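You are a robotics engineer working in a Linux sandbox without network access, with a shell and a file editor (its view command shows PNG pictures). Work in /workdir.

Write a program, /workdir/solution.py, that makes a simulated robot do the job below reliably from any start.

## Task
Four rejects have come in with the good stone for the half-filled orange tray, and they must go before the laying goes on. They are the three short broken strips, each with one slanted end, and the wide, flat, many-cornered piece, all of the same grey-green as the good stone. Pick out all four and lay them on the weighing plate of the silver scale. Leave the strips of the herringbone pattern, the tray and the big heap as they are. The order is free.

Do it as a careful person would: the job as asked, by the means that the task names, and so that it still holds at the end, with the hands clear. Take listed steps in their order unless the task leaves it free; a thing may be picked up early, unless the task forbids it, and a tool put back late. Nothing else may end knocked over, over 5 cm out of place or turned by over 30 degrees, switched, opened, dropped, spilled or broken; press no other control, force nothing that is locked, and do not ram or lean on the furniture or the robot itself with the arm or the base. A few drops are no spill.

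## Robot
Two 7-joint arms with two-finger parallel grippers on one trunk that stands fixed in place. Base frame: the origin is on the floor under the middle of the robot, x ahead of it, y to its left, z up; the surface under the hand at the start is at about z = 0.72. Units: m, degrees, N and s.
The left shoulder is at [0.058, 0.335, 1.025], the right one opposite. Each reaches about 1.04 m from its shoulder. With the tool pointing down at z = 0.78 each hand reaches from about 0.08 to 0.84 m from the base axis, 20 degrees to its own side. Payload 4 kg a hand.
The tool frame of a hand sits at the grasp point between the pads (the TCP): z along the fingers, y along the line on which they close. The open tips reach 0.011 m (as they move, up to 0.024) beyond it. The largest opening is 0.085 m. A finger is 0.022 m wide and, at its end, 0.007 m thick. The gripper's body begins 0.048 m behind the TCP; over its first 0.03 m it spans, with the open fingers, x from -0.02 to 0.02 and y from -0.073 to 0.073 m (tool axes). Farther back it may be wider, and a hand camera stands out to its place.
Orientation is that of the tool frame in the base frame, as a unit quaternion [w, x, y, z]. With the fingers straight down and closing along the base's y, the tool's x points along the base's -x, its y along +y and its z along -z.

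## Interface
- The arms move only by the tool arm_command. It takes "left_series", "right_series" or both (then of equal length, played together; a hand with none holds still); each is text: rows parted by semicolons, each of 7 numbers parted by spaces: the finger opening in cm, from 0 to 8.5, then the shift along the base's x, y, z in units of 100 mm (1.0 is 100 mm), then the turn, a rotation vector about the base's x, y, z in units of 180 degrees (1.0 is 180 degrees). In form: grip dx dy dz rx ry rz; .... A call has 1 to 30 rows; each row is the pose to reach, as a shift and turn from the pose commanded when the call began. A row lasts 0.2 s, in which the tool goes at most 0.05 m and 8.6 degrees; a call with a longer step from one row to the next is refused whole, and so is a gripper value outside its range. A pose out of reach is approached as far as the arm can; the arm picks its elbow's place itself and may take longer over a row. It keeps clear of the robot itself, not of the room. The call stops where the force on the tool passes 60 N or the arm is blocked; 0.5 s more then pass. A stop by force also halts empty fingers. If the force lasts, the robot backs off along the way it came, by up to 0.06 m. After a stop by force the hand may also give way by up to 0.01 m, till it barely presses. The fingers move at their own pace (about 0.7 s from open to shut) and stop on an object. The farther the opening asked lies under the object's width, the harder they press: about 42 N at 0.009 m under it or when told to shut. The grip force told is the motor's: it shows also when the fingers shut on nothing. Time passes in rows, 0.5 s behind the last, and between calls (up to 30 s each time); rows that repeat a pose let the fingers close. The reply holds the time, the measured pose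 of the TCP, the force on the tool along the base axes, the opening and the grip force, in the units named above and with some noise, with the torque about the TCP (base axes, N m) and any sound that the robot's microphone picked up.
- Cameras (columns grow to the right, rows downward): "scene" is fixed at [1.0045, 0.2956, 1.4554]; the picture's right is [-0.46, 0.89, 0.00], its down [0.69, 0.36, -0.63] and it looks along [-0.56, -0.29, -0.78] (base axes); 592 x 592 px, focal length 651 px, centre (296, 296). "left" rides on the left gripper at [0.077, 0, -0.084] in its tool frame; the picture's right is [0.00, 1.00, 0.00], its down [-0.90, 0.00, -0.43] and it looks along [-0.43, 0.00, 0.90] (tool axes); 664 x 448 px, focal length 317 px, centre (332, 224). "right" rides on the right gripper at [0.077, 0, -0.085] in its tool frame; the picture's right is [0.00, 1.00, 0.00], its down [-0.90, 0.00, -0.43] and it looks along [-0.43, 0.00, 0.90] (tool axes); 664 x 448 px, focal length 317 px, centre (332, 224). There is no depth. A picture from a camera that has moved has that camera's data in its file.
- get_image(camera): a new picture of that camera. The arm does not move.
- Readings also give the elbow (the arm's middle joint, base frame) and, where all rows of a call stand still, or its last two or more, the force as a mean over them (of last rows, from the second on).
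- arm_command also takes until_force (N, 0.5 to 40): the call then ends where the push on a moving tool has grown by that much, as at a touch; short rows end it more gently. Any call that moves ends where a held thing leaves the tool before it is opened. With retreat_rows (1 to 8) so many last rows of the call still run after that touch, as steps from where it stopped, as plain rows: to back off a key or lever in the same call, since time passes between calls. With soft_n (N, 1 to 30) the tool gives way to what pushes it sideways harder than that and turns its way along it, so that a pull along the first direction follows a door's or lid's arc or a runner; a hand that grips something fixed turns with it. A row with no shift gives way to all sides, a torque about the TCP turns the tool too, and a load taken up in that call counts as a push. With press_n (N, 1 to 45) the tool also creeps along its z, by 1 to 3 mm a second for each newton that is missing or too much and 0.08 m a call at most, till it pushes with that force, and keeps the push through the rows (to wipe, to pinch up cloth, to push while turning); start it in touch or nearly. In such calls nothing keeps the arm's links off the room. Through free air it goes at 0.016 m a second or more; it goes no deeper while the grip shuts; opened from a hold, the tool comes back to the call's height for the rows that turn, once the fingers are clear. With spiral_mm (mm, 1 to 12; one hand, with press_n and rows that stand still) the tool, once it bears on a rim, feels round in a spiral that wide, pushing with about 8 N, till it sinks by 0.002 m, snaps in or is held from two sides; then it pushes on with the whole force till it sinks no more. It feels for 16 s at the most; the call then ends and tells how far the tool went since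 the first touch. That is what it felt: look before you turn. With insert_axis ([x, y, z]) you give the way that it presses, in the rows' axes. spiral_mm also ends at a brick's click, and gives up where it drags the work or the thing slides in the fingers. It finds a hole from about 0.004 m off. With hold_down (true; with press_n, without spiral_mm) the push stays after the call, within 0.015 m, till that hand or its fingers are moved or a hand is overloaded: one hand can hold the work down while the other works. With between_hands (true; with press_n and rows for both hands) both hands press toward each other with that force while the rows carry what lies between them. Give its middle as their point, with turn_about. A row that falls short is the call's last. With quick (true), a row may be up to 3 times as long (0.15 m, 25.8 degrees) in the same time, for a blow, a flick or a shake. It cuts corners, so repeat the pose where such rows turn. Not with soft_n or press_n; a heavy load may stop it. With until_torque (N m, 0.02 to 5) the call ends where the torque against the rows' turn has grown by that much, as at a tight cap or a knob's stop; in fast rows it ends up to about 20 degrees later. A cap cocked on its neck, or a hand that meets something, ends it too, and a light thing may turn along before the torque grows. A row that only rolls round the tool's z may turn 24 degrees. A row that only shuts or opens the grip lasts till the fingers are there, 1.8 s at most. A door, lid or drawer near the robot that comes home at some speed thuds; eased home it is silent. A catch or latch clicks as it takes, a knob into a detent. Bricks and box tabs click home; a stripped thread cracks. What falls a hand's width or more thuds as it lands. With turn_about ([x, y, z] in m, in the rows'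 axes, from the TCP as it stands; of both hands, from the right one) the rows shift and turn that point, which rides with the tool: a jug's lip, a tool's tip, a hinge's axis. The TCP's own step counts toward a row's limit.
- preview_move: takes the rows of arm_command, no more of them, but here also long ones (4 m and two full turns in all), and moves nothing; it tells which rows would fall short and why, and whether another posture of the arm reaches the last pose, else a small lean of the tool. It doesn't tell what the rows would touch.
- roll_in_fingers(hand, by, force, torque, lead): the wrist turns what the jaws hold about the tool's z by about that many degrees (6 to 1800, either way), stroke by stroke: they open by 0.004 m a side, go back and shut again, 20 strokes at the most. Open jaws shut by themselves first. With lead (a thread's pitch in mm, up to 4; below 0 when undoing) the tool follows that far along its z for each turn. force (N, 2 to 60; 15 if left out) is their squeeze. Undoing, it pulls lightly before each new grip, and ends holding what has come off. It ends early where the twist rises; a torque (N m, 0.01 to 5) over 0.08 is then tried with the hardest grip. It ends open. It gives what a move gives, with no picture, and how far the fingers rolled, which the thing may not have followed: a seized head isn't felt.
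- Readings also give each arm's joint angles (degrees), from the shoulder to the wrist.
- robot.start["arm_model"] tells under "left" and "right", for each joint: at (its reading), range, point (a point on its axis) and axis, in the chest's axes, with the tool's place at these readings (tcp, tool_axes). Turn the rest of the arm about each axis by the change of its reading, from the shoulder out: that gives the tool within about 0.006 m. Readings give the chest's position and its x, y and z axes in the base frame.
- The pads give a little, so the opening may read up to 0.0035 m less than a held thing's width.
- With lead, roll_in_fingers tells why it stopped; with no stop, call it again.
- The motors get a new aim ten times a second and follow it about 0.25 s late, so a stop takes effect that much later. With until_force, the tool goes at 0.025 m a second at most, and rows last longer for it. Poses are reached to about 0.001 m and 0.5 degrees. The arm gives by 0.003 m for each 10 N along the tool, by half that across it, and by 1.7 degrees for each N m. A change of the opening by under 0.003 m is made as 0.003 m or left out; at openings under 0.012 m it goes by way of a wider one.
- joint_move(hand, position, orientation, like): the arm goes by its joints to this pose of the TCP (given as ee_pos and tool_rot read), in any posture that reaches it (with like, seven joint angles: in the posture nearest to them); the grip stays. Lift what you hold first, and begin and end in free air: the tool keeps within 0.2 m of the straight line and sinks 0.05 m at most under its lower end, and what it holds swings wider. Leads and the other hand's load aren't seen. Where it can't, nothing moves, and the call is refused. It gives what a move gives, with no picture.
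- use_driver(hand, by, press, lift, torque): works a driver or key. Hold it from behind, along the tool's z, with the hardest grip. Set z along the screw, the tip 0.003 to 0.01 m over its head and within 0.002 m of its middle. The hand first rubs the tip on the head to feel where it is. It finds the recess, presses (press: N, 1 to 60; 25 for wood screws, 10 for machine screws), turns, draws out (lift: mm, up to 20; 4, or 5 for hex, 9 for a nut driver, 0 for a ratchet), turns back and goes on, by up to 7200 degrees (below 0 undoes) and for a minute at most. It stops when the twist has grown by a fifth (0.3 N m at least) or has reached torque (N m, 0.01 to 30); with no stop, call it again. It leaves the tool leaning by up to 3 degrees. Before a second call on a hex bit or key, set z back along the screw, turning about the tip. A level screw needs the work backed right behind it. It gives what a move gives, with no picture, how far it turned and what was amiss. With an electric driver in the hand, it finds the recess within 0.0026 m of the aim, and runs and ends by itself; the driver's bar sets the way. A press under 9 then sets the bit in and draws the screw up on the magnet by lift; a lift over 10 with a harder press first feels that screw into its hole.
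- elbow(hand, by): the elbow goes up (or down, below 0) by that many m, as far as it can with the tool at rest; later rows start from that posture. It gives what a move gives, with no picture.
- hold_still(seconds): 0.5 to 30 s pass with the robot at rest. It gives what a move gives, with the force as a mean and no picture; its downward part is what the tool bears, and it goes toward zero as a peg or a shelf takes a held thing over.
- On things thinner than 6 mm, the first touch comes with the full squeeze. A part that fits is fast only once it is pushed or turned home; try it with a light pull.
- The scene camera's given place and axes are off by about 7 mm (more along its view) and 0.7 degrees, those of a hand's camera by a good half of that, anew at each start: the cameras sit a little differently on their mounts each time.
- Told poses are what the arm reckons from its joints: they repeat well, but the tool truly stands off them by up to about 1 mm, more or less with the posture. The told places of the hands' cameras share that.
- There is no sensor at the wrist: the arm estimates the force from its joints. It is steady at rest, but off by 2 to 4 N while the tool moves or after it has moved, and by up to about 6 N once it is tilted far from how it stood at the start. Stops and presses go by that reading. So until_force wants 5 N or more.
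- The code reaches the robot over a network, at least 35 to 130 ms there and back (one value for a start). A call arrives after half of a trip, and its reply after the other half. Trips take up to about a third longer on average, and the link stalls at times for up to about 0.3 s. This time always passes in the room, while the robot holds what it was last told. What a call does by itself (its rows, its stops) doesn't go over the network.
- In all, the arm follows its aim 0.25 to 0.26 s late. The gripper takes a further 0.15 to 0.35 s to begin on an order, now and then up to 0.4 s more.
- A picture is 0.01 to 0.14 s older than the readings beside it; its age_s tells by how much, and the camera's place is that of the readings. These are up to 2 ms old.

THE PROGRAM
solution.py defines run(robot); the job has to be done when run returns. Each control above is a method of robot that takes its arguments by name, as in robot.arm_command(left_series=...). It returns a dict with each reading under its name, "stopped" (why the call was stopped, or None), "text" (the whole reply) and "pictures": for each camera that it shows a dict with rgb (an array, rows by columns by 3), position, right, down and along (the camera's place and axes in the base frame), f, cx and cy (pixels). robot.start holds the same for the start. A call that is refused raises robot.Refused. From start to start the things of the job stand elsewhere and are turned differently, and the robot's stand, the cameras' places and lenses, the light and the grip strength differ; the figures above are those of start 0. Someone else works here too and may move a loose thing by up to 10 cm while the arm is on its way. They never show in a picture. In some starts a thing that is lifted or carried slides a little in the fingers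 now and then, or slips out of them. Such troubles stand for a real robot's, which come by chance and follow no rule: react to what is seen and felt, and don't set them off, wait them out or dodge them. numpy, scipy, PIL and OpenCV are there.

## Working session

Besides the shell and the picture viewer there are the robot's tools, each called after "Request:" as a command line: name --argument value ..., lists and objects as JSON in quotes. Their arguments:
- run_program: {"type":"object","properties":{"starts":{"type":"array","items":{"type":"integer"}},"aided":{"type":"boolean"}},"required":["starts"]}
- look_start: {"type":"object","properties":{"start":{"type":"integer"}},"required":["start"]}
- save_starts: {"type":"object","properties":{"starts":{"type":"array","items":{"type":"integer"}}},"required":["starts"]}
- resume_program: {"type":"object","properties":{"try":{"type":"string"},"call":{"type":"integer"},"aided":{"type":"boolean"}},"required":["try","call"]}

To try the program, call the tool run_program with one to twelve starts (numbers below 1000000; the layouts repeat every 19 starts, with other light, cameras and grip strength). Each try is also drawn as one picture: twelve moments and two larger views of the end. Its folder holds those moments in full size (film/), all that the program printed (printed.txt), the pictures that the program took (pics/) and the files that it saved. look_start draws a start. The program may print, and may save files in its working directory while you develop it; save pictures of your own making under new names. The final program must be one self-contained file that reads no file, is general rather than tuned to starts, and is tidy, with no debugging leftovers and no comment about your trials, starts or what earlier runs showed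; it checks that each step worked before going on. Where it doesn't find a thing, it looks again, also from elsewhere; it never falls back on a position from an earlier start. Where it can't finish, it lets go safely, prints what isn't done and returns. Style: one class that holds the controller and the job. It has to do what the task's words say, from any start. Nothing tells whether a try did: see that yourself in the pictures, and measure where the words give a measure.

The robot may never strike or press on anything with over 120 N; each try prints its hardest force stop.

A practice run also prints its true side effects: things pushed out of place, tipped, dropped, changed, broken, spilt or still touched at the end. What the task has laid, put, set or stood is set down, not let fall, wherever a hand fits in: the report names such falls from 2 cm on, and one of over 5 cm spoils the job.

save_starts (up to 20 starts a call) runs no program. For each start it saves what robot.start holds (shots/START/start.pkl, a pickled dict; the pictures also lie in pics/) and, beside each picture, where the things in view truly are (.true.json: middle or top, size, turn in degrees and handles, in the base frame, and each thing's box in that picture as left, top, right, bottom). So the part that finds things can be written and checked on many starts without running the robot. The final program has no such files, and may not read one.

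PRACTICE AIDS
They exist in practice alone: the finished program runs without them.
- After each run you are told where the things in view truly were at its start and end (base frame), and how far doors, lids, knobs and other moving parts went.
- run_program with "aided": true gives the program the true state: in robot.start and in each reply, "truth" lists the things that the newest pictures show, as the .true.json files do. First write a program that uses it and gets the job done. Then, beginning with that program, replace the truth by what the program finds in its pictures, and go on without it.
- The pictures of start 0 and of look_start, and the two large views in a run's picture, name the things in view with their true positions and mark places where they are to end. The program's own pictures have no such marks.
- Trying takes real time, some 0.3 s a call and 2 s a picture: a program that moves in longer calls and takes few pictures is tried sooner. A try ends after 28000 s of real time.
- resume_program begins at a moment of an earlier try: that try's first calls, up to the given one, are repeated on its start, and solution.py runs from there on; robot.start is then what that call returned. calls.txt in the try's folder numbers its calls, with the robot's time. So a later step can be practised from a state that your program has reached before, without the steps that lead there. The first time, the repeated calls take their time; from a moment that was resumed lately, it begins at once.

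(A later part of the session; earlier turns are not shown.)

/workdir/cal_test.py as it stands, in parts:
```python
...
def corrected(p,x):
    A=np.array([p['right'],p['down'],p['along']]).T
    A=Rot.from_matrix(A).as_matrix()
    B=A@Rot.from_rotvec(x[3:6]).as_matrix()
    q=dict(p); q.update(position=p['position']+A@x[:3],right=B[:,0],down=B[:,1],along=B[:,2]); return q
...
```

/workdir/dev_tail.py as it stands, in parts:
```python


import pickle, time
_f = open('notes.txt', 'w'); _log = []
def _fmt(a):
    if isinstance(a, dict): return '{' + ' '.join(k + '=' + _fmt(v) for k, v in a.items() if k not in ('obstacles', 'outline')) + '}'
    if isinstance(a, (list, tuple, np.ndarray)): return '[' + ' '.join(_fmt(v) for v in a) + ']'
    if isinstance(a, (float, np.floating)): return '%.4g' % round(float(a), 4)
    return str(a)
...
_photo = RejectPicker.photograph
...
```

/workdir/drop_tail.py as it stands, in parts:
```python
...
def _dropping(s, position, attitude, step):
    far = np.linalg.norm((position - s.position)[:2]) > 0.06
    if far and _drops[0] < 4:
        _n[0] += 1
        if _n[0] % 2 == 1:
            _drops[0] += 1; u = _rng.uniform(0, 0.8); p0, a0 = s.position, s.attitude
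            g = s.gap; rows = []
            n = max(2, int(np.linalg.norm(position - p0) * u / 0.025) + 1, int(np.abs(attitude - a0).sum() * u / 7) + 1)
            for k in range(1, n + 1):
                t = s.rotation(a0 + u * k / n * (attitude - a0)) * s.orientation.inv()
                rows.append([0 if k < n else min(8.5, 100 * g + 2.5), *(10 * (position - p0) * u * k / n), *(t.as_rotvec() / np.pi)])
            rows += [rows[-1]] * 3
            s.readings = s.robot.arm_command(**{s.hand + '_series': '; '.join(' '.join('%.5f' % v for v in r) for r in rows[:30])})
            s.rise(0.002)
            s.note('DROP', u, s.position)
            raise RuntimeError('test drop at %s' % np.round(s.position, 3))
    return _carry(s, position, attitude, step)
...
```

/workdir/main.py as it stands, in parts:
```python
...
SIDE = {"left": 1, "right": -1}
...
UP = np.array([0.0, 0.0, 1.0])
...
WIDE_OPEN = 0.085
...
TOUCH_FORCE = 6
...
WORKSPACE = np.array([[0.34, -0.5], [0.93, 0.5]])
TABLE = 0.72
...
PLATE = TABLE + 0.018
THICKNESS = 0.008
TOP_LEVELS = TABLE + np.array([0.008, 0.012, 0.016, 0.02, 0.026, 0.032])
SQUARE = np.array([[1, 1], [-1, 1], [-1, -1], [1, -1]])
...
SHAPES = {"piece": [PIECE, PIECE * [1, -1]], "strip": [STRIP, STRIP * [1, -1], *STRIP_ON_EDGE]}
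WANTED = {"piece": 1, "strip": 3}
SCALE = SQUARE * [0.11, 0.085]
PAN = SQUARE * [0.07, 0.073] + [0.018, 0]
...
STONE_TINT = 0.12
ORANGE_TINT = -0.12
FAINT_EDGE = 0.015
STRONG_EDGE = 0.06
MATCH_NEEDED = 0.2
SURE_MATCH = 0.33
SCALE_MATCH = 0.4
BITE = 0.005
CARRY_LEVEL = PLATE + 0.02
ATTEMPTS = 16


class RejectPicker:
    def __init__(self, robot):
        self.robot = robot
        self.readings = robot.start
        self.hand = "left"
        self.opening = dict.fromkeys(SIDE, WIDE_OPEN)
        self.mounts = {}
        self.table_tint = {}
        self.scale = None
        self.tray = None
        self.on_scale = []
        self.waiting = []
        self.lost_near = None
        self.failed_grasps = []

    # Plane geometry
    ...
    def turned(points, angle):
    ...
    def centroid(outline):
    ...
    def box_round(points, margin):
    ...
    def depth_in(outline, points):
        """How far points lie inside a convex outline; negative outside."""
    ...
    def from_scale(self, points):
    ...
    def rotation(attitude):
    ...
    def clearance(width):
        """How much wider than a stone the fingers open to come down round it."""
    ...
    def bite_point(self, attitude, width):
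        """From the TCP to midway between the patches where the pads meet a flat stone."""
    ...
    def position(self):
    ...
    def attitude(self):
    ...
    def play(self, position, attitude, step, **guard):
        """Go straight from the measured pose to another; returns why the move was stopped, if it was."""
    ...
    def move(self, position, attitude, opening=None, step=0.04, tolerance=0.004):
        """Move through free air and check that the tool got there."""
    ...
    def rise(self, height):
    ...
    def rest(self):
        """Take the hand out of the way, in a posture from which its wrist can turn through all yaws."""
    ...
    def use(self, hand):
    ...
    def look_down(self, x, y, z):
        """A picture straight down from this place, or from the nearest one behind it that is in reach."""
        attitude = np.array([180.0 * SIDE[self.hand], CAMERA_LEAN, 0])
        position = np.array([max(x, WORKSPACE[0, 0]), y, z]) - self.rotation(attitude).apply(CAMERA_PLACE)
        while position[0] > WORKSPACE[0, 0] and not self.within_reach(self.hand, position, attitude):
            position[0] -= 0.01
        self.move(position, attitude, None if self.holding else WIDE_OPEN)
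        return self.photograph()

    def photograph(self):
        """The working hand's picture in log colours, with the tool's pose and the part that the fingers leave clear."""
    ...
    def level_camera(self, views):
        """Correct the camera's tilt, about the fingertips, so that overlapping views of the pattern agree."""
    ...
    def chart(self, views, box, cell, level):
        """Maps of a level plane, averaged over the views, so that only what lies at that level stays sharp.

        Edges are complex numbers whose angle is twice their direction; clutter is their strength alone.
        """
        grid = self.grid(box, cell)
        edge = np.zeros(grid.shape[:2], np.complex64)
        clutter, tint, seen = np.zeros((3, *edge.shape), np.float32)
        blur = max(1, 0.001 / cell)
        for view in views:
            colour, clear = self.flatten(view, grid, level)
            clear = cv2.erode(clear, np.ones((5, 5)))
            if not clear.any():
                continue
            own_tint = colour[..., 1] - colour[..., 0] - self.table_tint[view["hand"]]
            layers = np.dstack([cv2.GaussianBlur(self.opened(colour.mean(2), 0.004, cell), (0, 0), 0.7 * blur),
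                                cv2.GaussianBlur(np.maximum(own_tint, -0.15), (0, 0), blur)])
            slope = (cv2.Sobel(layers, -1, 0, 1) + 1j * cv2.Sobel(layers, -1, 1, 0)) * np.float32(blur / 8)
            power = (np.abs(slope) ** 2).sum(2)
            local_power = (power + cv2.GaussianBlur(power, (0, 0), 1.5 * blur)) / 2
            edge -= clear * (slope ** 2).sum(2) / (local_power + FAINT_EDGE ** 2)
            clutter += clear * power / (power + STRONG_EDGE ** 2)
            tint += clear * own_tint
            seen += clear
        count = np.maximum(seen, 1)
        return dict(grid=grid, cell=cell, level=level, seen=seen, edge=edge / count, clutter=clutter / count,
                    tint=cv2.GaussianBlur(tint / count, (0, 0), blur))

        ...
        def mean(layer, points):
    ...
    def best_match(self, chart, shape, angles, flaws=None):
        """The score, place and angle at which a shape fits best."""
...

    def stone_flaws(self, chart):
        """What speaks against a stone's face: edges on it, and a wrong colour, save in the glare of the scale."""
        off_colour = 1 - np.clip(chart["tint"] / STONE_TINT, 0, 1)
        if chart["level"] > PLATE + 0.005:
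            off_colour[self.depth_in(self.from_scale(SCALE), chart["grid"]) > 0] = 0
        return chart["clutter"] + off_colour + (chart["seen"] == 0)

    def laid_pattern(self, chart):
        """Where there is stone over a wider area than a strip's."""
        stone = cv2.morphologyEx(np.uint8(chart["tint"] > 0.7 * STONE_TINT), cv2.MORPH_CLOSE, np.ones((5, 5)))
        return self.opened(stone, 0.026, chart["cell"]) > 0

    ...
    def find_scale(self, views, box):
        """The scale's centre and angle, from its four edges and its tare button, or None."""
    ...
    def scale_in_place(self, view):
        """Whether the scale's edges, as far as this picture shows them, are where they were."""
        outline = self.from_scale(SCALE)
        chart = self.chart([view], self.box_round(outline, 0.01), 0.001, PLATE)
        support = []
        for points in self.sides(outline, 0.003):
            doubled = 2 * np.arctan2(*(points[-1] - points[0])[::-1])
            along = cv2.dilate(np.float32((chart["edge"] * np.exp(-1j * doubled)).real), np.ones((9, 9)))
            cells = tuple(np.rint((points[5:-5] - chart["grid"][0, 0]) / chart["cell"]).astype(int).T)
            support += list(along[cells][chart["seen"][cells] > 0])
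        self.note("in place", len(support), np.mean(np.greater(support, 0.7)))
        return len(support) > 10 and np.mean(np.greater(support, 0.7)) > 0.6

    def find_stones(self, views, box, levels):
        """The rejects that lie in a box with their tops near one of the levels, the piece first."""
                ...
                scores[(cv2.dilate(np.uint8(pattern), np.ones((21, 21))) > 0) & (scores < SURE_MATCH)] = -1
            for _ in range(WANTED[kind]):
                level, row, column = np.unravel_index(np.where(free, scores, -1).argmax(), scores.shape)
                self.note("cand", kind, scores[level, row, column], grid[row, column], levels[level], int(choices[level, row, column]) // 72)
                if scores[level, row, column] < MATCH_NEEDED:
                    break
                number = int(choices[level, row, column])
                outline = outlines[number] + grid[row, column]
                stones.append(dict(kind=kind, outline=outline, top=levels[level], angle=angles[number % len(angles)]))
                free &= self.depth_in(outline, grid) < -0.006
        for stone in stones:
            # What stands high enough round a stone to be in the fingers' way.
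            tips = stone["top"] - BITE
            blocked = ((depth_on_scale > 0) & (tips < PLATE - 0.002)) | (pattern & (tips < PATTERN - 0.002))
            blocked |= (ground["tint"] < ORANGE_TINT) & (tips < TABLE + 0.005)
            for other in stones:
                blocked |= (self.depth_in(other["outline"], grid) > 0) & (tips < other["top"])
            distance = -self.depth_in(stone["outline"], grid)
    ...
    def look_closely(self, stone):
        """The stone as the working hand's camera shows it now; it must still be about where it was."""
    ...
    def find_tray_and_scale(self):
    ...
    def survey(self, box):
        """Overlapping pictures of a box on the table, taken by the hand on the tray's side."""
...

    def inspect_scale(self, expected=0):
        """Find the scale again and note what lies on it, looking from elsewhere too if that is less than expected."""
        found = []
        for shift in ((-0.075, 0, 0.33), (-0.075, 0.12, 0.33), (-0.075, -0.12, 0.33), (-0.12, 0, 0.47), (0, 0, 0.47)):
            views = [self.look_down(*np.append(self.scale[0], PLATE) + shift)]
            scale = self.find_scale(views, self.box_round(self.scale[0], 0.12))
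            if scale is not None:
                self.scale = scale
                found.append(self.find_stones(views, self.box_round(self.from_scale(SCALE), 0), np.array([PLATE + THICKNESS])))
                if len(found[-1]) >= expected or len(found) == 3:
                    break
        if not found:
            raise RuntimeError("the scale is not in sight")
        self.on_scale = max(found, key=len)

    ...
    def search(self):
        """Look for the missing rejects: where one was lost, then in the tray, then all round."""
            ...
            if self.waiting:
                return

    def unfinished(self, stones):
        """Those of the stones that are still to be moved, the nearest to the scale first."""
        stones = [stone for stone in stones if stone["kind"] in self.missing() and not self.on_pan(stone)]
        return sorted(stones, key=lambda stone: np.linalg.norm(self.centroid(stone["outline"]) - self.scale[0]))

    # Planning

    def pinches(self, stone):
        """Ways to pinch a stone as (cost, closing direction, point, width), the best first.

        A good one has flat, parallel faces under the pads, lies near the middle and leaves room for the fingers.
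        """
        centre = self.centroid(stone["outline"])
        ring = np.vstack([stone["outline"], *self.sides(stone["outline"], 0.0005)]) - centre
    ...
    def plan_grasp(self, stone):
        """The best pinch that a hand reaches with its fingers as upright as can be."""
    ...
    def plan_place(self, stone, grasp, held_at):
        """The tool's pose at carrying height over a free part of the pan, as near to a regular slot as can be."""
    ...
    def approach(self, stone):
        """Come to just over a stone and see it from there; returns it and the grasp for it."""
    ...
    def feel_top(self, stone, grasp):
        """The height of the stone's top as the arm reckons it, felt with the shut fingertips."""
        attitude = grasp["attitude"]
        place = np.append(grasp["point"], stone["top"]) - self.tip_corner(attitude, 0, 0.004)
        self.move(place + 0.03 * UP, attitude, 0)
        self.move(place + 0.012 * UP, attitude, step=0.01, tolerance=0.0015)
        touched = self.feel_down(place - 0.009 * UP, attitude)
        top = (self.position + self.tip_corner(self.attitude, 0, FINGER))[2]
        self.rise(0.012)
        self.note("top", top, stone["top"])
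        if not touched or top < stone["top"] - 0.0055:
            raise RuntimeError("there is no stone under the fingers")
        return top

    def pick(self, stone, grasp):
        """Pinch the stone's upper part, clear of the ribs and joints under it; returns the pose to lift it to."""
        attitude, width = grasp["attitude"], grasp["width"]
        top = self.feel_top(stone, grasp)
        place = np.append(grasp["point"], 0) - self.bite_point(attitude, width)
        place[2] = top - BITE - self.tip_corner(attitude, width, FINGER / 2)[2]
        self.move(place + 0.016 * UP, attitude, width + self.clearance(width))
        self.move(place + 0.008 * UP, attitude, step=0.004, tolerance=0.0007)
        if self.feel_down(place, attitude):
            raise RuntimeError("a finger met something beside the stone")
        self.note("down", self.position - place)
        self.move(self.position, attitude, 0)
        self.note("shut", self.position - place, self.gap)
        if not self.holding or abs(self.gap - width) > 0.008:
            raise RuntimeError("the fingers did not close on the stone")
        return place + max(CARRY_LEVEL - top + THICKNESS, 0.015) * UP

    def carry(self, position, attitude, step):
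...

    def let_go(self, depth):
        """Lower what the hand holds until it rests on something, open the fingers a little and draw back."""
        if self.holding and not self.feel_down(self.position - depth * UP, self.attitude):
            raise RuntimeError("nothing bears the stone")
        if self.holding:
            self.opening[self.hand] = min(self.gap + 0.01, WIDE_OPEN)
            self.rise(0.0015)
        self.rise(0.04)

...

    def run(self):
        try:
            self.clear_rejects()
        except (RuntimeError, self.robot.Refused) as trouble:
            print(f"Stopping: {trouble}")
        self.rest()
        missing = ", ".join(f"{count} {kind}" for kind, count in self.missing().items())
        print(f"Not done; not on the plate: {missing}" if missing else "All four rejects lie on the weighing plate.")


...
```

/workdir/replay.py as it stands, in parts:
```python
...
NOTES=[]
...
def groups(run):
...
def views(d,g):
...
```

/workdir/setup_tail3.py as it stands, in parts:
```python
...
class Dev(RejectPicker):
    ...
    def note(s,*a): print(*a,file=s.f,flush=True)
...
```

View /workdir/view/a.png

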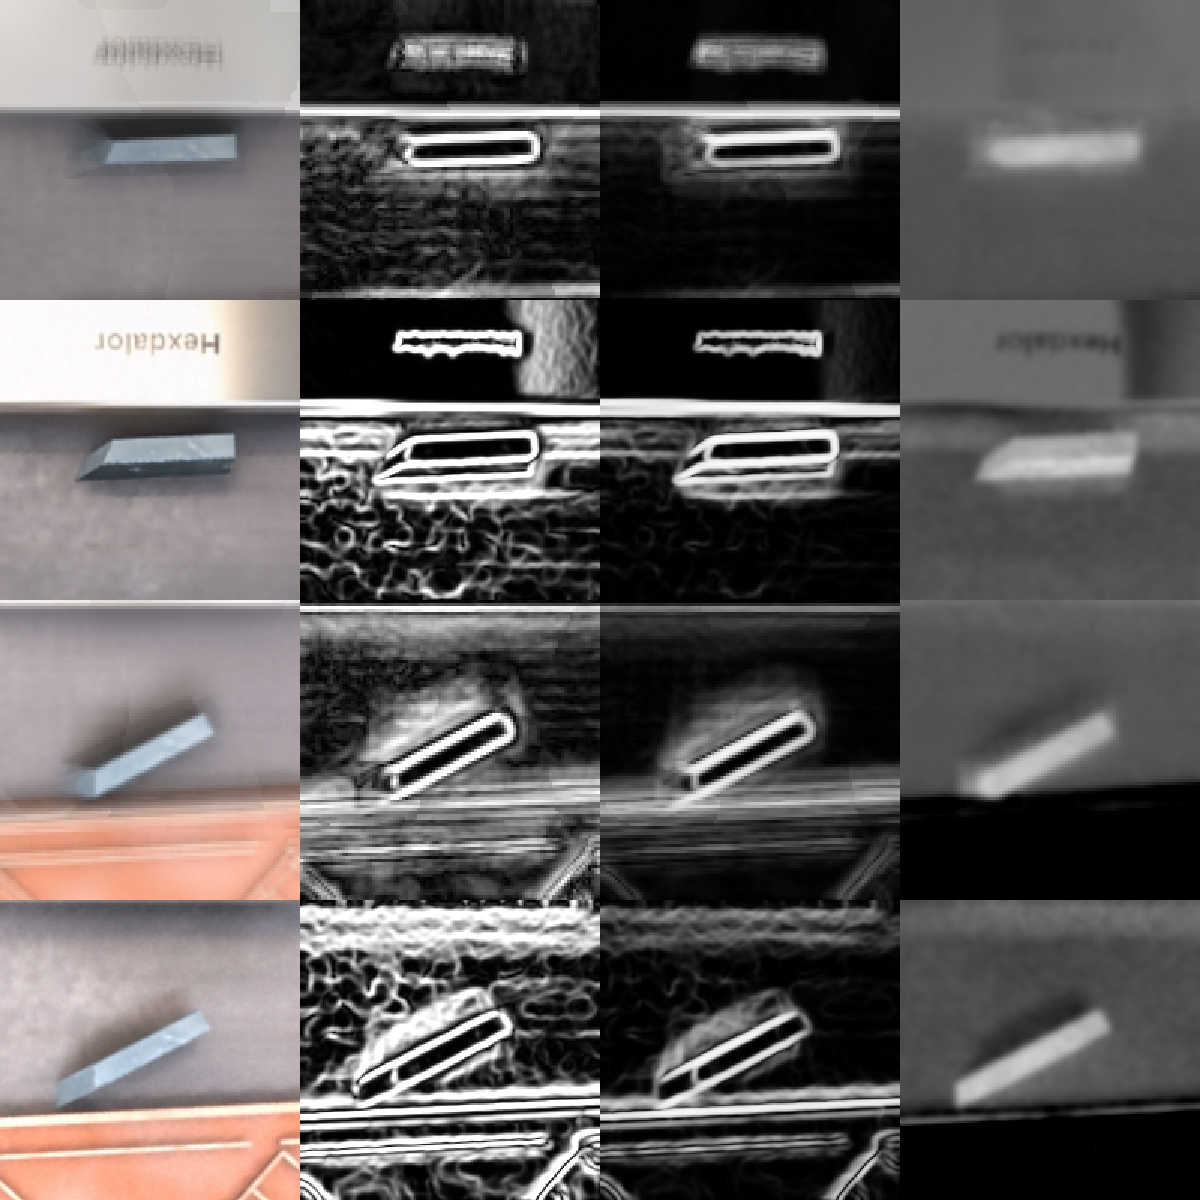

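```bash
cd /workdir && export OMP_NUM_THREADS=1 && cat > t5.py <<'EOF'
from replay import *
from scipy.ndimage import map_coordinates
import re
def fit(d,c,P):
    def cost(x):
        Q=x.reshape(-1,2)/1000; t=0
        for a,b in zip(Q,np.roll(Q,-1,0)):
            pts=a+np.outer(np.linspace(0.12,0.88,20),b-a); ph=2*np.arctan2(*(b-a)[::-1]); ij=((pts-c['grid'][0,0])/c['cell']).T
            t+=map_coordinates(cv2.GaussianBlur((c['edge']*np.exp(-1j*ph)).real.astype(np.float32),(0,0),1),ij,order=1).mean()
        return -t/len(Q)
    r=minimize(cost,P.ravel()*1000,method='Powell',bounds=[(v-2.5,v+2.5) for v in P.ravel()*1000],options=dict(xtol=0.05,ftol=1e-3)); return r.x.reshape(-1,2),-r.fun
for run in ('runs/011_start0','runs/011_start1','runs/011_start2'):
    d,G=groups(run); N=[n for n in open(run+'/notes.txt') if ' grasp ' in n]; T=[float(n.split()[2]) for n in open(run+'/notes.txt') if ' top ' in n]
    for g,n,z in zip([g for g in G if g[0]=='look_closely'],N,T):
        p=np.array([float(v) for v in re.search(r'point=\[(.*?)\]',n).group(1).split()]); kind=n.split()[2]
        c=d.chart(views(d,g),d.box_round(p,0.05),0.0005,z); shape=SHAPES[kind][kind=='strip']
        sc,ce,an=d.best_match(c,shape,np.arange(-10,10)+(90 if kind=='strip' else 0),d.stone_flaws(c))
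        sc2,ce2,an2=d.best_match(c,shape,np.arange(-10,10)+(270 if kind=='strip' else 0),d.stone_flaws(c))
        if sc2>sc: sc,ce,an=sc2,ce2,an2
        Q,s=fit(d,c,ce+d.turned(shape,an)); print(kind,'%.2f %.2f'%(sc,s),an,np.round(d.turned(Q-ce*1000,-an),1).tolist())
EOF
python t5.py
```

```text
piece 0.60 1.02 1 [[28.5, 7.9], [25.0, -13.0], [9.7, -28.4], [-13.4, -19.2], [-30.2, -1.6], [-24.1, 13.3], [7.7, 28.8]]
strip 0.94 1.17 270 [[15.5, -7.2], [-27.3, -7.5], [-28.1, 6.7], [28.0, 6.5]]
strip 0.80 1.14 270 [[14.6, -7.8], [-27.6, -7.1], [-28.3, 6.0], [27.0, 6.0]]
strip 0.58 1.15 273 [[14.4, -8.3], [-27.8, -6.0], [-27.2, 7.6], [26.0, 4.6]]
piece 0.70 1.01 2 [[28.5, 6.9], [24.5, -13.8], [9.4, -29.3], [-14.6, -19.2], [-30.1, -2.0], [-24.9, 12.7], [7.9, 28.2]]
strip 0.96 1.16 270 [[15.6, -7.5], [-28.0, -7.5], [-28.0, 6.5], [27.4, 6.5]]
strip 0.99 1.16 270 [[16.1, -7.0], [-28.0, -7.0], [-28.0, 7.7], [27.5, 6.3]]
strip 0.71 1.16 271 [[15.0, -8.4], [-27.6, -6.9], [-27.4, 6.5], [26.8, 5.5]]
piece 0.58 1.06 1 [[28.1, 7.5], [24.5, -13.0], [9.6, -28.6], [-13.8, -19.2], [-30.4, -1.7], [-24.4, 12.5], [7.3, 28.3]]
strip 0.86 1.17 270 [[14.5, -8.1], [-28.0, -7.8], [-28.0, 6.6], [27.0, 5.7]]
strip 0.86 1.14 270 [[14.9, -8.0], [-27.4, -6.9], [-28.3, 6.6], [27.5, 6.3]]
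strip 0.52 1.14 273 [[13.9, -9.0], [-27.8, -5.8], [-27.2, 7.4], [26.0, 4.7]]
```

```bash
cd /workdir && export OMP_NUM_THREADS=1 && python - <<'EOF'
s=open('main.py').read()
import re
s=re.sub(r'STRIP = np.array.*\nPIECE = .*\nSTRIP_ON_EDGE = .*\n','''PIECE = np.array([[28.4, 7.4], [24.7, -13.3], [9.6, -28.8], [-13.9, -19.2], [-30.2, -1.8], [-24.5, 12.8], [7.6, 28.4]]) / 1000
STRIP = np.array([[15, 7], [-28, 7], [-28, -7], [28, -7]]) / 1000
STRIP_ON_EDGE = [SQUARE * [0.0215, 0.004], SQUARE * [0.028, 0.004]]
''',s)
open('main.py','w').write(s)
EOF
cat > t7.py <<'EOF'
from replay import *
import replay
replay.SURE_MATCH=0.1; WANTED.update(strip=4)
def work(run):
    d,G=groups(run); out=[]
    I=[g for g in G if g[0]=='inspect_scale']
    for g in I[::max(1,len(I)//5)]:
        V=views(d,g); NOTES.clear(); sc=d.find_scale(V,d.box_round(d.scale[0],0.12))
        if sc is None: out.append('%s noscale %s'%(run,NOTES)); continue
        d.scale=sc; d.find_stones(V,d.box_round(d.from_scale(SCALE),0),np.array([PLATE+THICKNESS]))
        r=[]
        for n in [n.split() for n in NOTES if n.startswith('cand')]:
            p=d.turned(np.array([float(n[3][1:]),float(n[4][:-1])])-sc[0],-sc[1])*1000
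            if float(n[2])>0.22: r.append('%s%.2f(%.0f,%.0f)s%s'%(n[1][0],float(n[2]),*p,n[6]))
        out.append('%s %s %s'%(run[5:],NOTES[0][6:18],' '.join(r)))
    return '\n'.join(out)
if __name__=='__main__':
    from multiprocessing import Pool
    cv2.setNumThreads(1)
    with Pool(2) as P:
        for r in P.imap(work,sorted(glob.glob(sys.argv[1]))): print(r,flush=True)
EOF
python t7.py 'runs/01[12]*'
```

```text
011_start0 1.147 0.8642 s0.26(-101,-57)s1
011_start0 1.117 0.999  p0.68(18,33)s0 s0.25(-102,-53)s1 s0.23(63,67)s0 s0.22(-95,10)s2
011_start0 0.8529 0.548 p0.59(20,33)s0 s0.77(-12,-37)s1 s0.24(65,64)s0 s0.23(-76,26)s2 s0.23(-83,-71)s1
011_start0 1.077 0.9072 p0.71(19,35)s0 s0.91(19,-37)s1 s0.73(-12,-36)s1 s0.25(7,-66)s1 s0.25(-101,-57)s1
011_start0 1.14 0.8183  p0.71(19,35)s0 s0.88(19,-37)s1 s0.73(51,-38)s1 s0.70(-13,-36)s1 s0.35(81,-65)s2
011_start1 1.048 0.6751 
011_start1 1.069 0.6696 p0.72(20,31)s0 s0.29(-95,11)s2 s0.23(76,-65)s0 s0.23(61,65)s0 s0.23(-98,-47)s3
011_start1 0.9835 0.651 p0.67(20,32)s0 s0.71(-12,-39)s1 s0.26(-101,-57)s1 s0.26(62,65)s0 s0.24(-70,-25)s3
011_start1 0.8143 0.509 p0.65(18,32)s0 s0.89(20,-37)s1 s0.76(-12,-38)s1 s0.31(5,-54)s0 s0.24(57,-55)s0
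011_start1 1.074 0.8204 p0.80(20,32)s0 s0.94(19,-38)s1 s0.83(54,-46)s0 s0.68(-12,-38)s1 s0.36(33,-27)s0
011_start2 1.095 0.9688 s0.24(-100,-58)s1
011_start2 1.129 0.9462 p0.73(17,34)s0 s0.25(-100,-49)s1 s0.24(-25,54)s1
011_start2 1.025 0.7261 p0.67(18,34)s0 s0.84(-13,-38)s1 s0.25(-94,9)s2 s0.23(62,67)s0 s0.23(-100,-58)s1
011_start2 1.1 0.9701 [ p0.73(17,34)s0 s0.78(15,-40)s1 s0.71(-14,-38)s1 s0.25(1,-16)s1 s0.24(-26,54)s1
011_start2 1.077 0.9521 p0.74(17,34)s0 s0.70(-14,-37)s1 s0.68(17,-39)s1 s0.65(51,-36)s1 s0.34(81,-65)s2
012_start3 1.05 0.9597  s0.25(-101,-54)s1
012_start3 1.073 0.7979 s0.73(-16,-36)s1 s0.65(114,46)s1 s0.27(-101,-50)s1 s0.22(-81,-38)s0
012_start3 1.062 0.8583 s0.74(-16,-36)s1 s0.65(113,47)s1 s0.25(-97,-47)s3 s0.24(97,7)s1
012_start3 1.006 0.7578 s0.70(-15,-36)s1 s0.60(114,48)s1 s0.27(-100,-50)s1
012_start3 1.007 0.7781 s0.73(-15,-36)s1 s0.56(113,47)s1 s0.23(96,8)s1 s0.22(-96,-48)s3
012_start3 0.9738 0.709 s0.70(-14,-36)s1 s0.59(113,48)s1 s0.28(-99,-51)s1 s0.23(-99,2)s1
012_start4 1.056 0.7423 s0.24(77,-55)s0
012_start4 0.9797 0.591 s0.78(-19,-43)s1 s0.24(-100,-1)s1 s0.23(78,-57)s0 s0.23(81,-73)s0
012_start4 1.078 0.7603 s0.80(-20,-42)s1 s0.70(18,-38)s1 s0.25(-100,-50)s1 s0.24(-5,-42)s0
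012_start4 1.069 0.6787 s0.74(-21,-43)s1 s0.74(50,-38)s1 s0.72(17,-38)s1 s0.29(80,-66)s2
012_start4 0.7615 0.681 s0.69(50,-38)s1 s0.65(18,-37)s1 s0.59(-19,-43)s1 s0.32(31,-57)s0
012_start4 1.096 0.6977 p0.80(19,33)s0 s0.76(-21,-42)s1 s0.76(17,-39)s1 s0.74(50,-39)s1 s0.35(32,-55)s0
012_start5 1.057 0.9646 s0.22(-101,-50)s1
012_start5 1.097 0.9134 s0.25(-101,-57)s1
012_start5 1.115 1.034  s0.79(21,-40)s1 s0.34(-25,-54)s1 s0.26(-101,-57)s1 s0.25(-11,-36)s2
012_start5 1.129 0.9369 s0.90(21,-40)s1 s0.45(-11,-41)s3 s0.30(-25,-55)s1 s0.27(19,-72)s1
012_start5 0.8171 0.622 s0.55(19,-38)s1 s0.47(54,-31)s3 s0.42(-13,-39)s3 s0.31(32,-58)s0
012_start6 1.062 0.7045 
012_start6 0.8203 0.745 p0.24(-86,58)s0 s0.40(115,7)s2 s0.28(-74,-69)s0 s0.25(77,37)s0 s0.23(-98,-39)s1
012_start6 1.129 0.7535 s0.36(116,6)s2 s0.24(77,-62)s0 s0.23(-100,-58)s1
012_start6 1.123 0.7652 s0.44(116,4)s2 s0.24(-101,-58)s1 s0.23(77,-73)s0
012_start6 0.7857 0.843 p0.24(-87,58)s0 s0.47(115,8)s2 s0.27(-75,-69)s0 s0.22(-98,-38)s1
012_start6 1.031 0.8312 s0.45(115,4)s2 s0.24(76,-65)s0 s0.24(-101,-57)s1
```

```bash
cd /workdir && export OMP_NUM_THREADS=1 && python - <<'EOF'
s=open('main.py').read()
s=s.replace('clutter, tint, seen = np.zeros((3, *edge.shape), np.float32)','clutter, grey, tint, seen = np.zeros((4, *edge.shape), np.float32)')
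s=s.replace('''            tint += clear * own_tint
''','''            grey += clear * layers[..., 0]
            tint += clear * own_tint
''')
s=s.replace('''                    tint=cv2.GaussianBlur(tint / count''','''                    grey=grey / count, tint=cv2.GaussianBlur(tint / count''')
a=s.index('    def stone_flaws'); b=s.index('    def laid_pattern')
s=s[:a]+'''    def stone_flaws(self, chart):
        """What speaks against a stone's face: edges on it and a wrong colour. In the scale's glare it is merely dark."""
        likeness = chart["tint"] / STONE_TINT
        if chart["level"] > PLATE + 0.005:
            darkness = cv2.morphologyEx(chart["grey"], cv2.MORPH_BLACKHAT, np.ones([round(0.06 / chart["cell"])] * 2))
            likeness = np.maximum(likeness, darkness / STONE_DARKNESS * (self.depth_in(self.from_scale(SCALE), chart["grid"]) > 0))
        return chart["clutter"] + 1 - np.clip(likeness, 0, 1) + (chart["seen"] == 0)

'''+s[b:]
s=s.replace('ORANGE_TINT = -0.12\n','STONE_DARKNESS = 0.2\nORANGE_TINT = -0.12\n')
open('main.py','w').write(s)
EOF
python t7.py 'runs/01[12]*'
```

```text
011_start0 1.147 0.8642 
011_start0 1.117 0.999  p0.68(18,33)s0
011_start0 0.8529 0.548 p0.59(20,33)s0 s0.77(-12,-37)s1
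011_start0 1.077 0.9072 p0.71(19,35)s0 s0.91(19,-37)s1 s0.73(-12,-36)s1
011_start0 1.14 0.8183  p0.71(19,35)s0 s0.88(19,-37)s1 s0.73(51,-38)s1 s0.70(-13,-36)s1
011_start1 1.048 0.6751 
011_start1 1.069 0.6696 p0.72(20,31)s0
011_start1 0.9835 0.651 p0.67(20,32)s0 s0.71(-12,-39)s1
011_start1 0.8143 0.509 p0.65(18,32)s0 s0.89(20,-37)s1 s0.76(-12,-38)s1
011_start1 1.074 0.8204 p0.80(20,32)s0 s0.94(19,-38)s1 s0.83(54,-46)s0 s0.68(-12,-38)s1
011_start2 1.095 0.9688 
011_start2 1.129 0.9462 p0.73(17,34)s0
011_start2 1.025 0.7261 p0.67(18,34)s0 s0.84(-13,-38)s1 s0.23(-94,9)s2
011_start2 1.1 0.9701 [ p0.73(17,34)s0 s0.78(15,-40)s1 s0.71(-14,-38)s1
011_start2 1.077 0.9521 p0.74(17,34)s0 s0.70(-14,-37)s1 s0.68(17,-39)s1 s0.65(51,-36)s1
012_start3 1.05 0.9597  
012_start3 1.073 0.7979 s0.73(-16,-36)s1 s0.65(114,46)s1
012_start3 1.062 0.8583 s0.74(-16,-36)s1 s0.65(113,47)s1
012_start3 1.006 0.7578 s0.70(-15,-36)s1 s0.60(114,48)s1
012_start3 1.007 0.7781 s0.73(-15,-36)s1 s0.55(113,47)s1
012_start3 0.9738 0.709 s0.70(-14,-36)s1 s0.58(113,48)s1
012_start4 1.056 0.7423 
012_start4 0.9797 0.591 s0.78(-19,-43)s1
012_start4 1.078 0.7603 s0.80(-20,-42)s1 s0.70(18,-38)s1
012_start4 1.069 0.6787 s0.74(-21,-43)s1 s0.74(50,-38)s1 s0.72(17,-38)s1
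012_start4 0.7615 0.681 s0.69(50,-38)s1 s0.65(18,-37)s1 s0.59(-19,-43)s1
012_start4 1.096 0.6977 p0.80(19,33)s0 s0.76(-21,-42)s1 s0.76(17,-39)s1 s0.74(50,-39)s1
012_start5 1.057 0.9646 
012_start5 1.097 0.9134 
012_start5 1.115 1.034  s0.79(21,-40)s1 s0.23(-11,-36)s2
012_start5 1.129 0.9369 s0.90(21,-40)s1 s0.45(-11,-41)s3
012_start5 0.8171 0.622 s0.55(19,-38)s1 s0.47(54,-31)s3 s0.42(-13,-39)s3
012_start6 1.062 0.7045 
012_start6 0.8203 0.745 s0.40(115,7)s2
012_start6 1.129 0.7535 s0.36(116,6)s2
012_start6 1.123 0.7652 s0.44(116,4)s2
012_start6 0.7857 0.843 s0.47(115,8)s2
012_start6 1.031 0.8312 s0.45(115,4)s2
```

```bash
cd /workdir && export OMP_NUM_THREADS=1 && python - <<'EOF'
s=open('main.py').read()
def rep(a,b,n=1):
    global s
    assert s.count(a)==n,(a,s.count(a)); s=s.replace(a,b)
def between(a,b,new):
    global s
    i=s.index(a); j=s.index(b,i); s=s[:i]+new+s[j:]
rep('SCALE_MATCH = 0.4','SCALE_MATCH = 0.5')
rep('ATTEMPTS = 16\n','POOR_PINCH = 6\nATTEMPTS = 20\nATTEMPTS_AT_ONE_PLACE = 5\n')
rep('''        self.waiting = []
        self.lost_near = None
        self.failed_grasps = []
''','''        self.trail = []
        self.setbacks = []
        self.failed_grasps = []
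''')
rep('''        self.move(position, attitude, None if self.holding else WIDE_OPEN)
        return self.photograph()
''','''        self.opening[self.hand] = WIDE_OPEN
        stop = self.play(position, attitude, 0.04)
        if stop:
            raise RuntimeError(stop)
        return self.photograph()
''')
rep('return len(support) > 10 and np.mean(np.greater(support, 0.7)) > 0.6','return np.greater(support, 0.7).sum() >= 0.55 * len(support)')
rep('''                stones.append(dict(kind=kind, outline=outline, top=levels[level], angle=angles[number % len(angles)]))
''','''                stones.append(dict(kind=kind, outline=outline, top=levels[level], angle=angles[number % len(angles)],
                                   flat=number < 2 * len(angles)))
''')
between('    def inspect_scale','    # Planning','''    def inspect_scale(self, expected):
        """Find the scale again and note what lies on it, looking from elsewhere too if that is less than expected."""
        found = []
        for shift in ((-0.075, 0, 0.33), (-0.075, 0.12, 0.33), (-0.075, -0.12, 0.33), (-0.12, 0, 0.47), (0, 0, 0.47)):
            views = [self.look_down(*np.append(self.scale[0], PLATE) + shift)]
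            scale = self.find_scale(views, self.box_round(self.scale[0], 0.12))
            if scale is not None:
                self.scale = scale
                outline = self.from_scale(SCALE)
                stones = self.find_stones(views, self.box_round(outline, 0), np.array([PLATE + THICKNESS]))
                found.append([stone for stone in stones if self.depth_in(outline, self.centroid(stone["outline"])) > 0])
                if len(found[-1]) >= expected or len(found) == 3:
                    break
        if not found:
            raise RuntimeError("the scale is not in sight")
        self.on_scale = max(found, key=len)

    def delivered(self, stone):
        """Whether a stone lies flat and wholly on the weighing plate."""
        return stone["flat"] and self.depth_in(self.from_scale(PAN), stone["outline"]).min() > -0.002

    def missing(self):
        """How many of each kind are not delivered yet."""
        laid = [stone["kind"] for stone in self.on_scale if self.delivered(stone)]
        return {kind: count - laid.count(kind) for kind, count in WANTED.items() if count > laid.count(kind)}

    def setbacks_with(self, stone):
        return sum(np.linalg.norm(place - self.centroid(stone["outline"])) < 0.01 for place in self.setbacks)

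    def unfinished(self, stones):
        """Those of the stones that are still to be moved, the nearest to the scale first."""
        stones = [stone for stone in stones if stone["kind"] in self.missing() and not self.delivered(stone)
                  and self.setbacks_with(stone) < ATTEMPTS_AT_ONE_PLACE]
        return sorted(stones, key=lambda stone: np.linalg.norm(self.centroid(stone["outline"]) - self.scale[0]))

    def search(self):
        """Look for the missing rejects: along the way on which they were lost, then all round."""
        boxes = [self.box_round(self.trail, 0.11)] if self.trail else []
        boxes.append(self.box_round(np.vstack([self.tray, self.from_scale(SCALE)]), 0.1))
        self.trail = []
        for box in np.clip(boxes, *WORKSPACE):
            stones = self.unfinished(self.find_stones(self.survey(box), box, TOP_LEVELS))
            if stones:
                return stones
        return []

''')
rep('''        self.move(place + 0.016 * UP, attitude, width + self.clearance(width))
        self.move(place + 0.008 * UP, attitude, step=0.004, tolerance=0.0007)
''','''        self.move(place + 0.018 * UP, attitude, width + self.clearance(width))
        self.move(place + 0.01 * UP, attitude, step=0.004, tolerance=0.0007)
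''')
between('    def let_go','    def run(self)','''    def set_down(self, depth):
        """Lower what the hand holds until it rests on something, and open the fingers a little."""
        if not self.play(self.position - depth * UP, self.attitude, 0.001, until_force=TOUCH_FORCE):
            raise RuntimeError("nothing bears the stone")
        self.opening[self.hand] = min(self.gap + 0.01, WIDE_OPEN)
        self.rise(0.0015)

    def tip_over(self):
        """Push a strip that stands on edge between the open fingers over, towards the middle of the plate."""
        way = self.turned([0, 1], self.attitude[0])
        way *= np.sign(way @ (self.from_scale(PAN).mean(0) - self.position[:2]))
        self.rise(0.002)
        self.play(self.position + np.append(0.019 * way, 0), self.attitude, 0.004, until_force=2 * TOUCH_FORCE)

    def pull_clear(self, stone):
        """Draw a stone away from what stands close beside it, with the shut fingertips on its top."""
        away = self.centroid(stone["outline"]) - stone["obstacles"].mean(0)
        away /= np.linalg.norm(away)
        stone, grasp = self.approach(dict(stone, obstacles=np.empty((0, 2))))
        self.feel_top(stone, dict(grasp, point=grasp["point"] + 0.005 * away))
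        self.rise(-FEELER_LIFT - 0.002)
        self.play(self.position + np.append(0.015 * away, 0), self.attitude, 0.003)

    def transfer(self, stone):
        stone, grasp = self.approach(stone)
        self.note("grasp", stone["kind"], grasp)
        self.failed_grasps.append((grasp["point"], grasp["direction"]))
        held_at = self.pick(stone, grasp)
        on_edge = self.gap < THICKNESS + 0.002
        self.carry(held_at, grasp["attitude"], 0.008)
        self.failed_grasps.pop()
        self.carry(*self.plan_place(stone, grasp, held_at), 0.025)
        if not self.scale_in_place(self.photograph()):
            self.carry(held_at, grasp["attitude"], 0.025)
            raise RuntimeError("the scale has been moved")
        self.set_down(CARRY_LEVEL - PLATE + 0.01)
        if on_edge:
            self.tip_over()

    def attempt(self, stone):
        """One go at a stone, which ends with the hand empty and clear; tells whether it was set down on the plate."""
        centre, done = self.centroid(stone["outline"]), False
        try:
            if len(stone["obstacles"]) and self.setbacks_with(stone) % 2 == 0 and self.pinches(stone)[0][0] > POOR_PINCH:
                print(f"Making room for the fingers round the {stone['kind']}.")
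                self.pull_clear(stone)
            else:
                self.transfer(stone)
                done = True
        except (RuntimeError, self.robot.Refused) as trouble:
            print(f"The {stone['kind']} needs another go: {trouble}")
            if self.holding:
                self.set_down(self.position[2] - TABLE)
        if not done:
            self.setbacks.append(centre)
            self.trail += [centre, self.position[:2]]
        self.rise(0.04)
        return done

    # The job

    def clear_rejects(self):
        for hand in SIDE:
            self.hand = hand
            self.rest()
        self.find_tray_and_scale()
        views = self.survey(self.tray)
        self.level_camera(views)
        self.inspect_scale(0)
        waiting = self.unfinished(self.find_stones(views, self.tray, TOP_LEVELS))
        for _ in range(ATTEMPTS):
            if not waiting and self.missing():
                waiting = self.search()
            if not waiting:
                return
            done = self.attempt(waiting.pop(0))
            self.inspect_scale(min(len(self.on_scale) + done, sum(WANTED.values())))

''')
rep('''        self.rise(0.012)
        self.note("top"''','''        self.rise(FEELER_LIFT)
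        self.note("top"''')
rep('self.move(place + 0.012 * UP, attitude, step=0.01','self.move(place + FEELER_LIFT * UP, attitude, step=0.01')
rep('BITE = 0.005\n','BITE = 0.005\nFEELER_LIFT = 0.012\n')
open('main.py','w').write(s)
EOF
sed -i 's/if _n\[0\] % 2 == 1:/if True:/' drop_tail.py; cat main.py dev_tail.py drop_tail.py > solution.py; python -c "import ast;ast.parse(open('solution.py').read())"; grep -n "on_pan\|waiting\|lost_near" main.py; grep -n "" runs/012_start6/calls.txt | sed -n 40,56p | cut -c1-120
```

```text
778:        waiting = self.unfinished(self.find_stones(views, self.tray, TOP_LEVELS))
780:            if not waiting and self.missing():
781:                waiting = self.search()
782:            if not waiting:
784:            done = self.attempt(waiting.pop(0))
40:40 77.9 s get_image
41:41 80.1 s arm_command
42:42 81.3 s arm_command
43:43 85.3 s arm_command
44:44 86.5 s arm_command
45:45 87.5 s arm_command
46:46 89.0 s arm_command
47:47 90.1 s arm_command
48:48 92.5 s arm_command
49:49 93.6 s arm_command
50:50 95.4 s arm_command
51:51 97.8 s arm_command
52:52 98.8 s arm_command
53:53 100.7 s arm_command
54:54 104.3 s arm_command
55:55 104.4 s get_image
56:56 113.0 s joint_move
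```

```bash
cd /workdir && cat main.py dev_tail.py > solution.py; awk '$2>197 && $2<205' runs/012_start3/calls.txt
```

```text
104 198.3 s arm_command
105 200.1 s arm_command
106 204.1 s arm_command
107 204.1 s get_image
```

Request:
resume_program --try "012_start6" --call 53

```text
start 6: the program ran to its end; ended at 810 s after 429 calls; force stops 0; side effects: broken stone strip was let fall 3 cm into its place; picture: runs/013_start6/film.png
truly, at the start (base frame, m): broken stone strip middle [0.728, 0.158, 0.729], turned -90.0 degrees; bench scale pan top [0.548, -0.05, 0.738], turned -90.0 degrees; broken stone strip middle [0.732, 0.067, 0.728], turned -90.0 degrees; broken stone strip middle [0.738, -0.023, 0.729], turned -90.0 degrees; broken stone piece middle [0.818, 0.091, 0.736], turned -90.0 degrees; bench scale tare button middle [0.444, -0.105, 0.739], slid to -0.0 (shut 0.0, open 0.002); bench scale middle [0.53, -0.05, 0.729], turned -90.0 degrees; laid stone strip middle [0.783, 0.195, 0.728], turned -42.0 degrees; laid stone strip middle [0.774, 0.142, 0.728], turned 48.0 degrees; laid stone strip middle [0.807, 0.197, 0.728], turned -42.0 degrees; laid stone strip middle [0.798, 0.143, 0.728], turned 48.0 degrees; laid stone strip middle [0.831, 0.198, 0.728], turned -42.0 degrees; laid stone strip middle [0.789, 0.09, 0.728], turned -42.0 degrees; laid stone strip middle [0.822, 0.145, 0.728], turned 48.0 degrees; laid stone strip middle [0.785, -0.068, 0.728], turned 48.0 degrees; laid stone strip middle [0.813, 0.092, 0.728], turned -42.0 degrees
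truly, at the end (base frame, m): broken stone strip middle [0.549, -0.086, 0.742], turned -90.0 degrees; bench scale pan top [0.548, -0.05, 0.738], turned -90.0 degrees; broken stone strip middle [0.518, -0.088, 0.742], turned -90.0 degrees; broken stone strip middle [0.657, -0.099, 0.727], turned -90.0 degrees; broken stone piece middle [0.547, -0.018, 0.742], turned -89.0 degrees; bench scale tare button middle [0.444, -0.105, 0.739], slid to -0.0 (shut 0.0, open 0.002); bench scale middle [0.53, -0.05, 0.729], turned -90.0 degrees; laid stone strip middle [0.783, 0.195, 0.728], turned -42.0 degrees
truly, parts that move: bench scale tare button slides from 0 (shut) to 2 (open) mm: -0 at the start, -0 to -0 on the way, -0 at the end
The strip needs another go: stopped in row 2 (left hand): the held thing left the tool; the commanded pose is now the measured one
The strip needs another go: the arm does not get to its pose
The strip needs another go: there is no stone under the fingers
The strip needs another go: the fingers did not close on the stone
The strip needs another go: stopped in row 2 (left hand): the held thing left the tool; the commanded pose is now the measured one
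The strip needs another go: the stone is no longer where it was
The strip needs another go: no steady grasp for the stone
The strip needs another go: the stone is no longer where it was
The strip needs another go: no steady grasp for the stone
The strip needs another go: no steady grasp for the stone
Not done; not on the plate: 1 strip
```

```bash
cd /workdir && grep -vE "scale|cand .* -0|place|cand piece" runs/013_start6/notes.txt | awk '$1>290' | grep -v " 0.746 " | cut -c1-140 | head -70; grep " scale" runs/013_start6/notes.txt | head -1
```

```text
373.6 close 0.3398 [0.0015 -0.0005] 2
373.6 grasp strip {cost=2.481 hand=left attitude=[182 0 0] direction=92 point=[0.6545 -0.0455] width=0.043}
382.8 top 0.7345 0.736
389.2 down [0.0005 -0.0004 -0.0003]
406.9 cand strip 0.3695 [0.772 0.0284] 0.74 1
413.7 close 0.3446 [0.0005 -0] -2
413.7 grasp strip {cost=2.467 hand=left attitude=[178 0 0] direction=88 point=[0.6545 -0.0586] width=0.043}
422.6 top 0.7343 0.736
427.8 down [0.0001 -0.0005 0.0007]
450.6 close 0.5113 [0.0049 0.0044] 4
450.6 grasp strip {cost=0.4106 hand=right attitude=[-136 16 0] direction=134 point=[0.7745 0.0308] width=0.014}
460.6 top 0.7316 0.74
504.7 close 0.4246 [-0.001 -0.0015] 2
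504.7 grasp strip {cost=1.747 hand=left attitude=[92 3 0] direction=2 point=[0.6545 -0.0891] width=0.008}
513.9 top 0.7342 0.736
519.5 down [0.0007 -0.0002 0.0026]
521.0 shut [-0.0015 -0.0017 0.0047] 0
543.7 close 0.2358 [0.0005 0.0005] -1
543.7 grasp strip {cost=2.478 hand=left attitude=[179 0 0] direction=89 point=[0.6555 -0.0748] width=0.043}
552.8 top 0.7342 0.736
558.2 down [-0.0004 0.0002 -0.0002]
582.3 close 0.2465 [0.0015 -0] -2
586.2 close 0.3571 [-0.0011 -0.0006] 4
590.0 close 0.1968 [0.0009 0.0014] -4
611.4 close 0.2912 [0.001 -0] -2
615.3 close 0.4185 [-0.0011 -0.0011] 4
619.4 close 0.2799 [0.0014 0.0009] -4
641.9 close 0.1866 [0.0005 0.0005] -2
663.9 close 0.2208 [0.001 0.0005] 3
667.6 close 0.5608 [-0.0012 -0.0022] -7
671.3 close 0.4127 [0.0018 0.0023] 4
693.3 close 0.3252 [0.001 0.001] -2
697.2 close 0.361 [-0.0006 -0.0016] 0
701.1 close 0.3149 [0.0009 0.0014] 0
127.6 scale 0.8175 0.5644 [0.528 -0.051] -0.5 [0.5469 0.0082]
```

```bash
cd /workdir && cat > ed.py <<'EOF'
class Ed:
    def __init__(s,f='main.py'): s.f=f; s.t=open(f).read()
    def rep(s,a,b,n=1):
        assert s.t.count(a)==n,(a,s.t.count(a)); s.t=s.t.replace(a,b)
    def between(s,a,b,new):
        i=s.t.index(a); j=s.t.index(b,i); s.t=s.t[:i]+new+s.t[j:]
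    def save(s):
        import ast; ast.parse(s.t); open(s.f,'w').write(s.t)
EOF
python - <<'EOF'
from ed import Ed
e=Ed()
e.rep('blocked = ((depth_on_scale > 0) &','blocked = ((depth_on_scale > -0.004) &')
e.rep('''                cost = slack / 0.0006 + (stations[k] / 0.01) ** 2 + 3 * np.sqrt(in_the_way) + 2 * failures
''','''                cost = slack / 0.0006 + (stations[k] / 0.01) ** 2 + 3 * np.sqrt(in_the_way) + 2 * failures
                cost += POOR_PINCH * (stone["kind"] == "strip" and width > 0.03)
''')
e.between('    def look_closely','    # Looking round','''    def look_closely(self, stone):
        """Where the working hand's camera now shows the stone's centre, and how far turned; it must be about where it was."""
        centre = self.centroid(stone["outline"])
        shape = stone["outline"] - centre
        chart = self.chart([self.photograph()], self.box_round(centre, np.abs(shape).max() + 0.011), 0.0005, stone["top"])
        score, centre, turn = self.best_match(chart, shape, np.arange(-9, 10), self.stone_flaws(chart))
        self.note("close", score, centre - self.centroid(stone["outline"]), turn)
        if score < MATCH_NEEDED:
            raise RuntimeError("the stone is no longer where it was")
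        return centre, turn

''')
e.between('    def approach','    def feel_top','''    def approach(self, stone):
        """Come to just over a stone and see it from there; returns it and the grasp for it, both corrected."""
        grasp = self.plan_grasp(stone)
        self.use(grasp["hand"])
        attitude, old_centre = grasp["attitude"], self.centroid(stone["outline"])
        place = np.append(grasp["point"], stone["top"]) - self.bite_point(attitude, grasp["width"])
        self.move(place - self.rotation(attitude).apply([0, 0, 0.055]), attitude, WIDE_OPEN)
        centre, turn = self.look_closely(stone)
        outline, point = (centre + self.turned(points - old_centre, turn) for points in (stone["outline"], grasp["point"]))
        return (dict(stone, outline=outline, angle=stone["angle"] + turn),
                dict(grasp, point=point, direction=grasp["direction"] + turn, attitude=attitude + [turn, 0, 0]))

''')
e.save()
EOF
cat main.py dev_tail.py > solution.py
```

```text
(no output)
```

Request:
resume_program --try "012_start6" --call 53

```text
start 6: the program ran to its end; ended at 612 s after 271 calls; force stops 1, the hardest at 60 N; side effects: none; picture: runs/014_start6/film.png
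truly, at the start (base frame, m): broken stone strip middle [0.728, 0.158, 0.729], turned -90.0 degrees; bench scale pan top [0.548, -0.05, 0.738], turned -90.0 degrees; broken stone strip middle [0.732, 0.067, 0.728], turned -90.0 degrees; broken stone strip middle [0.738, -0.023, 0.729], turned -90.0 degrees; broken stone piece middle [0.818, 0.091, 0.736], turned -90.0 degrees; bench scale tare button middle [0.444, -0.105, 0.739], slid to -0.0 (shut 0.0, open 0.002); bench scale middle [0.53, -0.05, 0.729], turned -90.0 degrees; laid stone strip middle [0.783, 0.195, 0.728], turned -42.0 degrees; laid stone strip middle [0.774, 0.142, 0.728], turned 48.0 degrees; laid stone strip middle [0.807, 0.197, 0.728], turned -42.0 degrees; laid stone strip middle [0.798, 0.143, 0.728], turned 48.0 degrees; laid stone strip middle [0.831, 0.198, 0.728], turned -42.0 degrees; laid stone strip middle [0.789, 0.09, 0.728], turned -42.0 degrees; laid stone strip middle [0.822, 0.145, 0.728], turned 48.0 degrees; laid stone strip middle [0.785, -0.068, 0.728], turned 48.0 degrees; laid stone strip middle [0.813, 0.092, 0.728], turned -42.0 degrees
truly, at the end (base frame, m): broken stone strip middle [0.549, -0.088, 0.742], turned -90.0 degrees; bench scale pan top [0.548, -0.05, 0.738], turned -90.0 degrees; broken stone strip middle [0.517, -0.087, 0.742], turned -90.0 degrees; broken stone strip middle [0.58, -0.086, 0.742], turned -90.0 degrees; broken stone piece middle [0.547, -0.017, 0.742], turned -90.0 degrees; bench scale tare button middle [0.444, -0.105, 0.739], slid to -0.0 (shut 0.0, open 0.002); bench scale middle [0.53, -0.05, 0.729], turned -90.0 degrees; laid stone strip middle [0.783, 0.195, 0.728], turned -42.0 degrees
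truly, parts that move: bench scale tare button slides from 0 (shut) to 2 (open) mm: -0 at the start, -0 to -0 on the way, -0 at the end
Making room for the fingers round the strip.
The strip needs another go: stopped in row 2 (left hand): the force on the tool passed its limit at 60 N (the readings are from after the stop); the commanded pose is now the measured one
Making room for the fingers round the strip.
The strip needs another go: there is no stone under the fingers
The strip needs another go: there is no stone under the fingers
All four rejects lie on the weighing plate.
```

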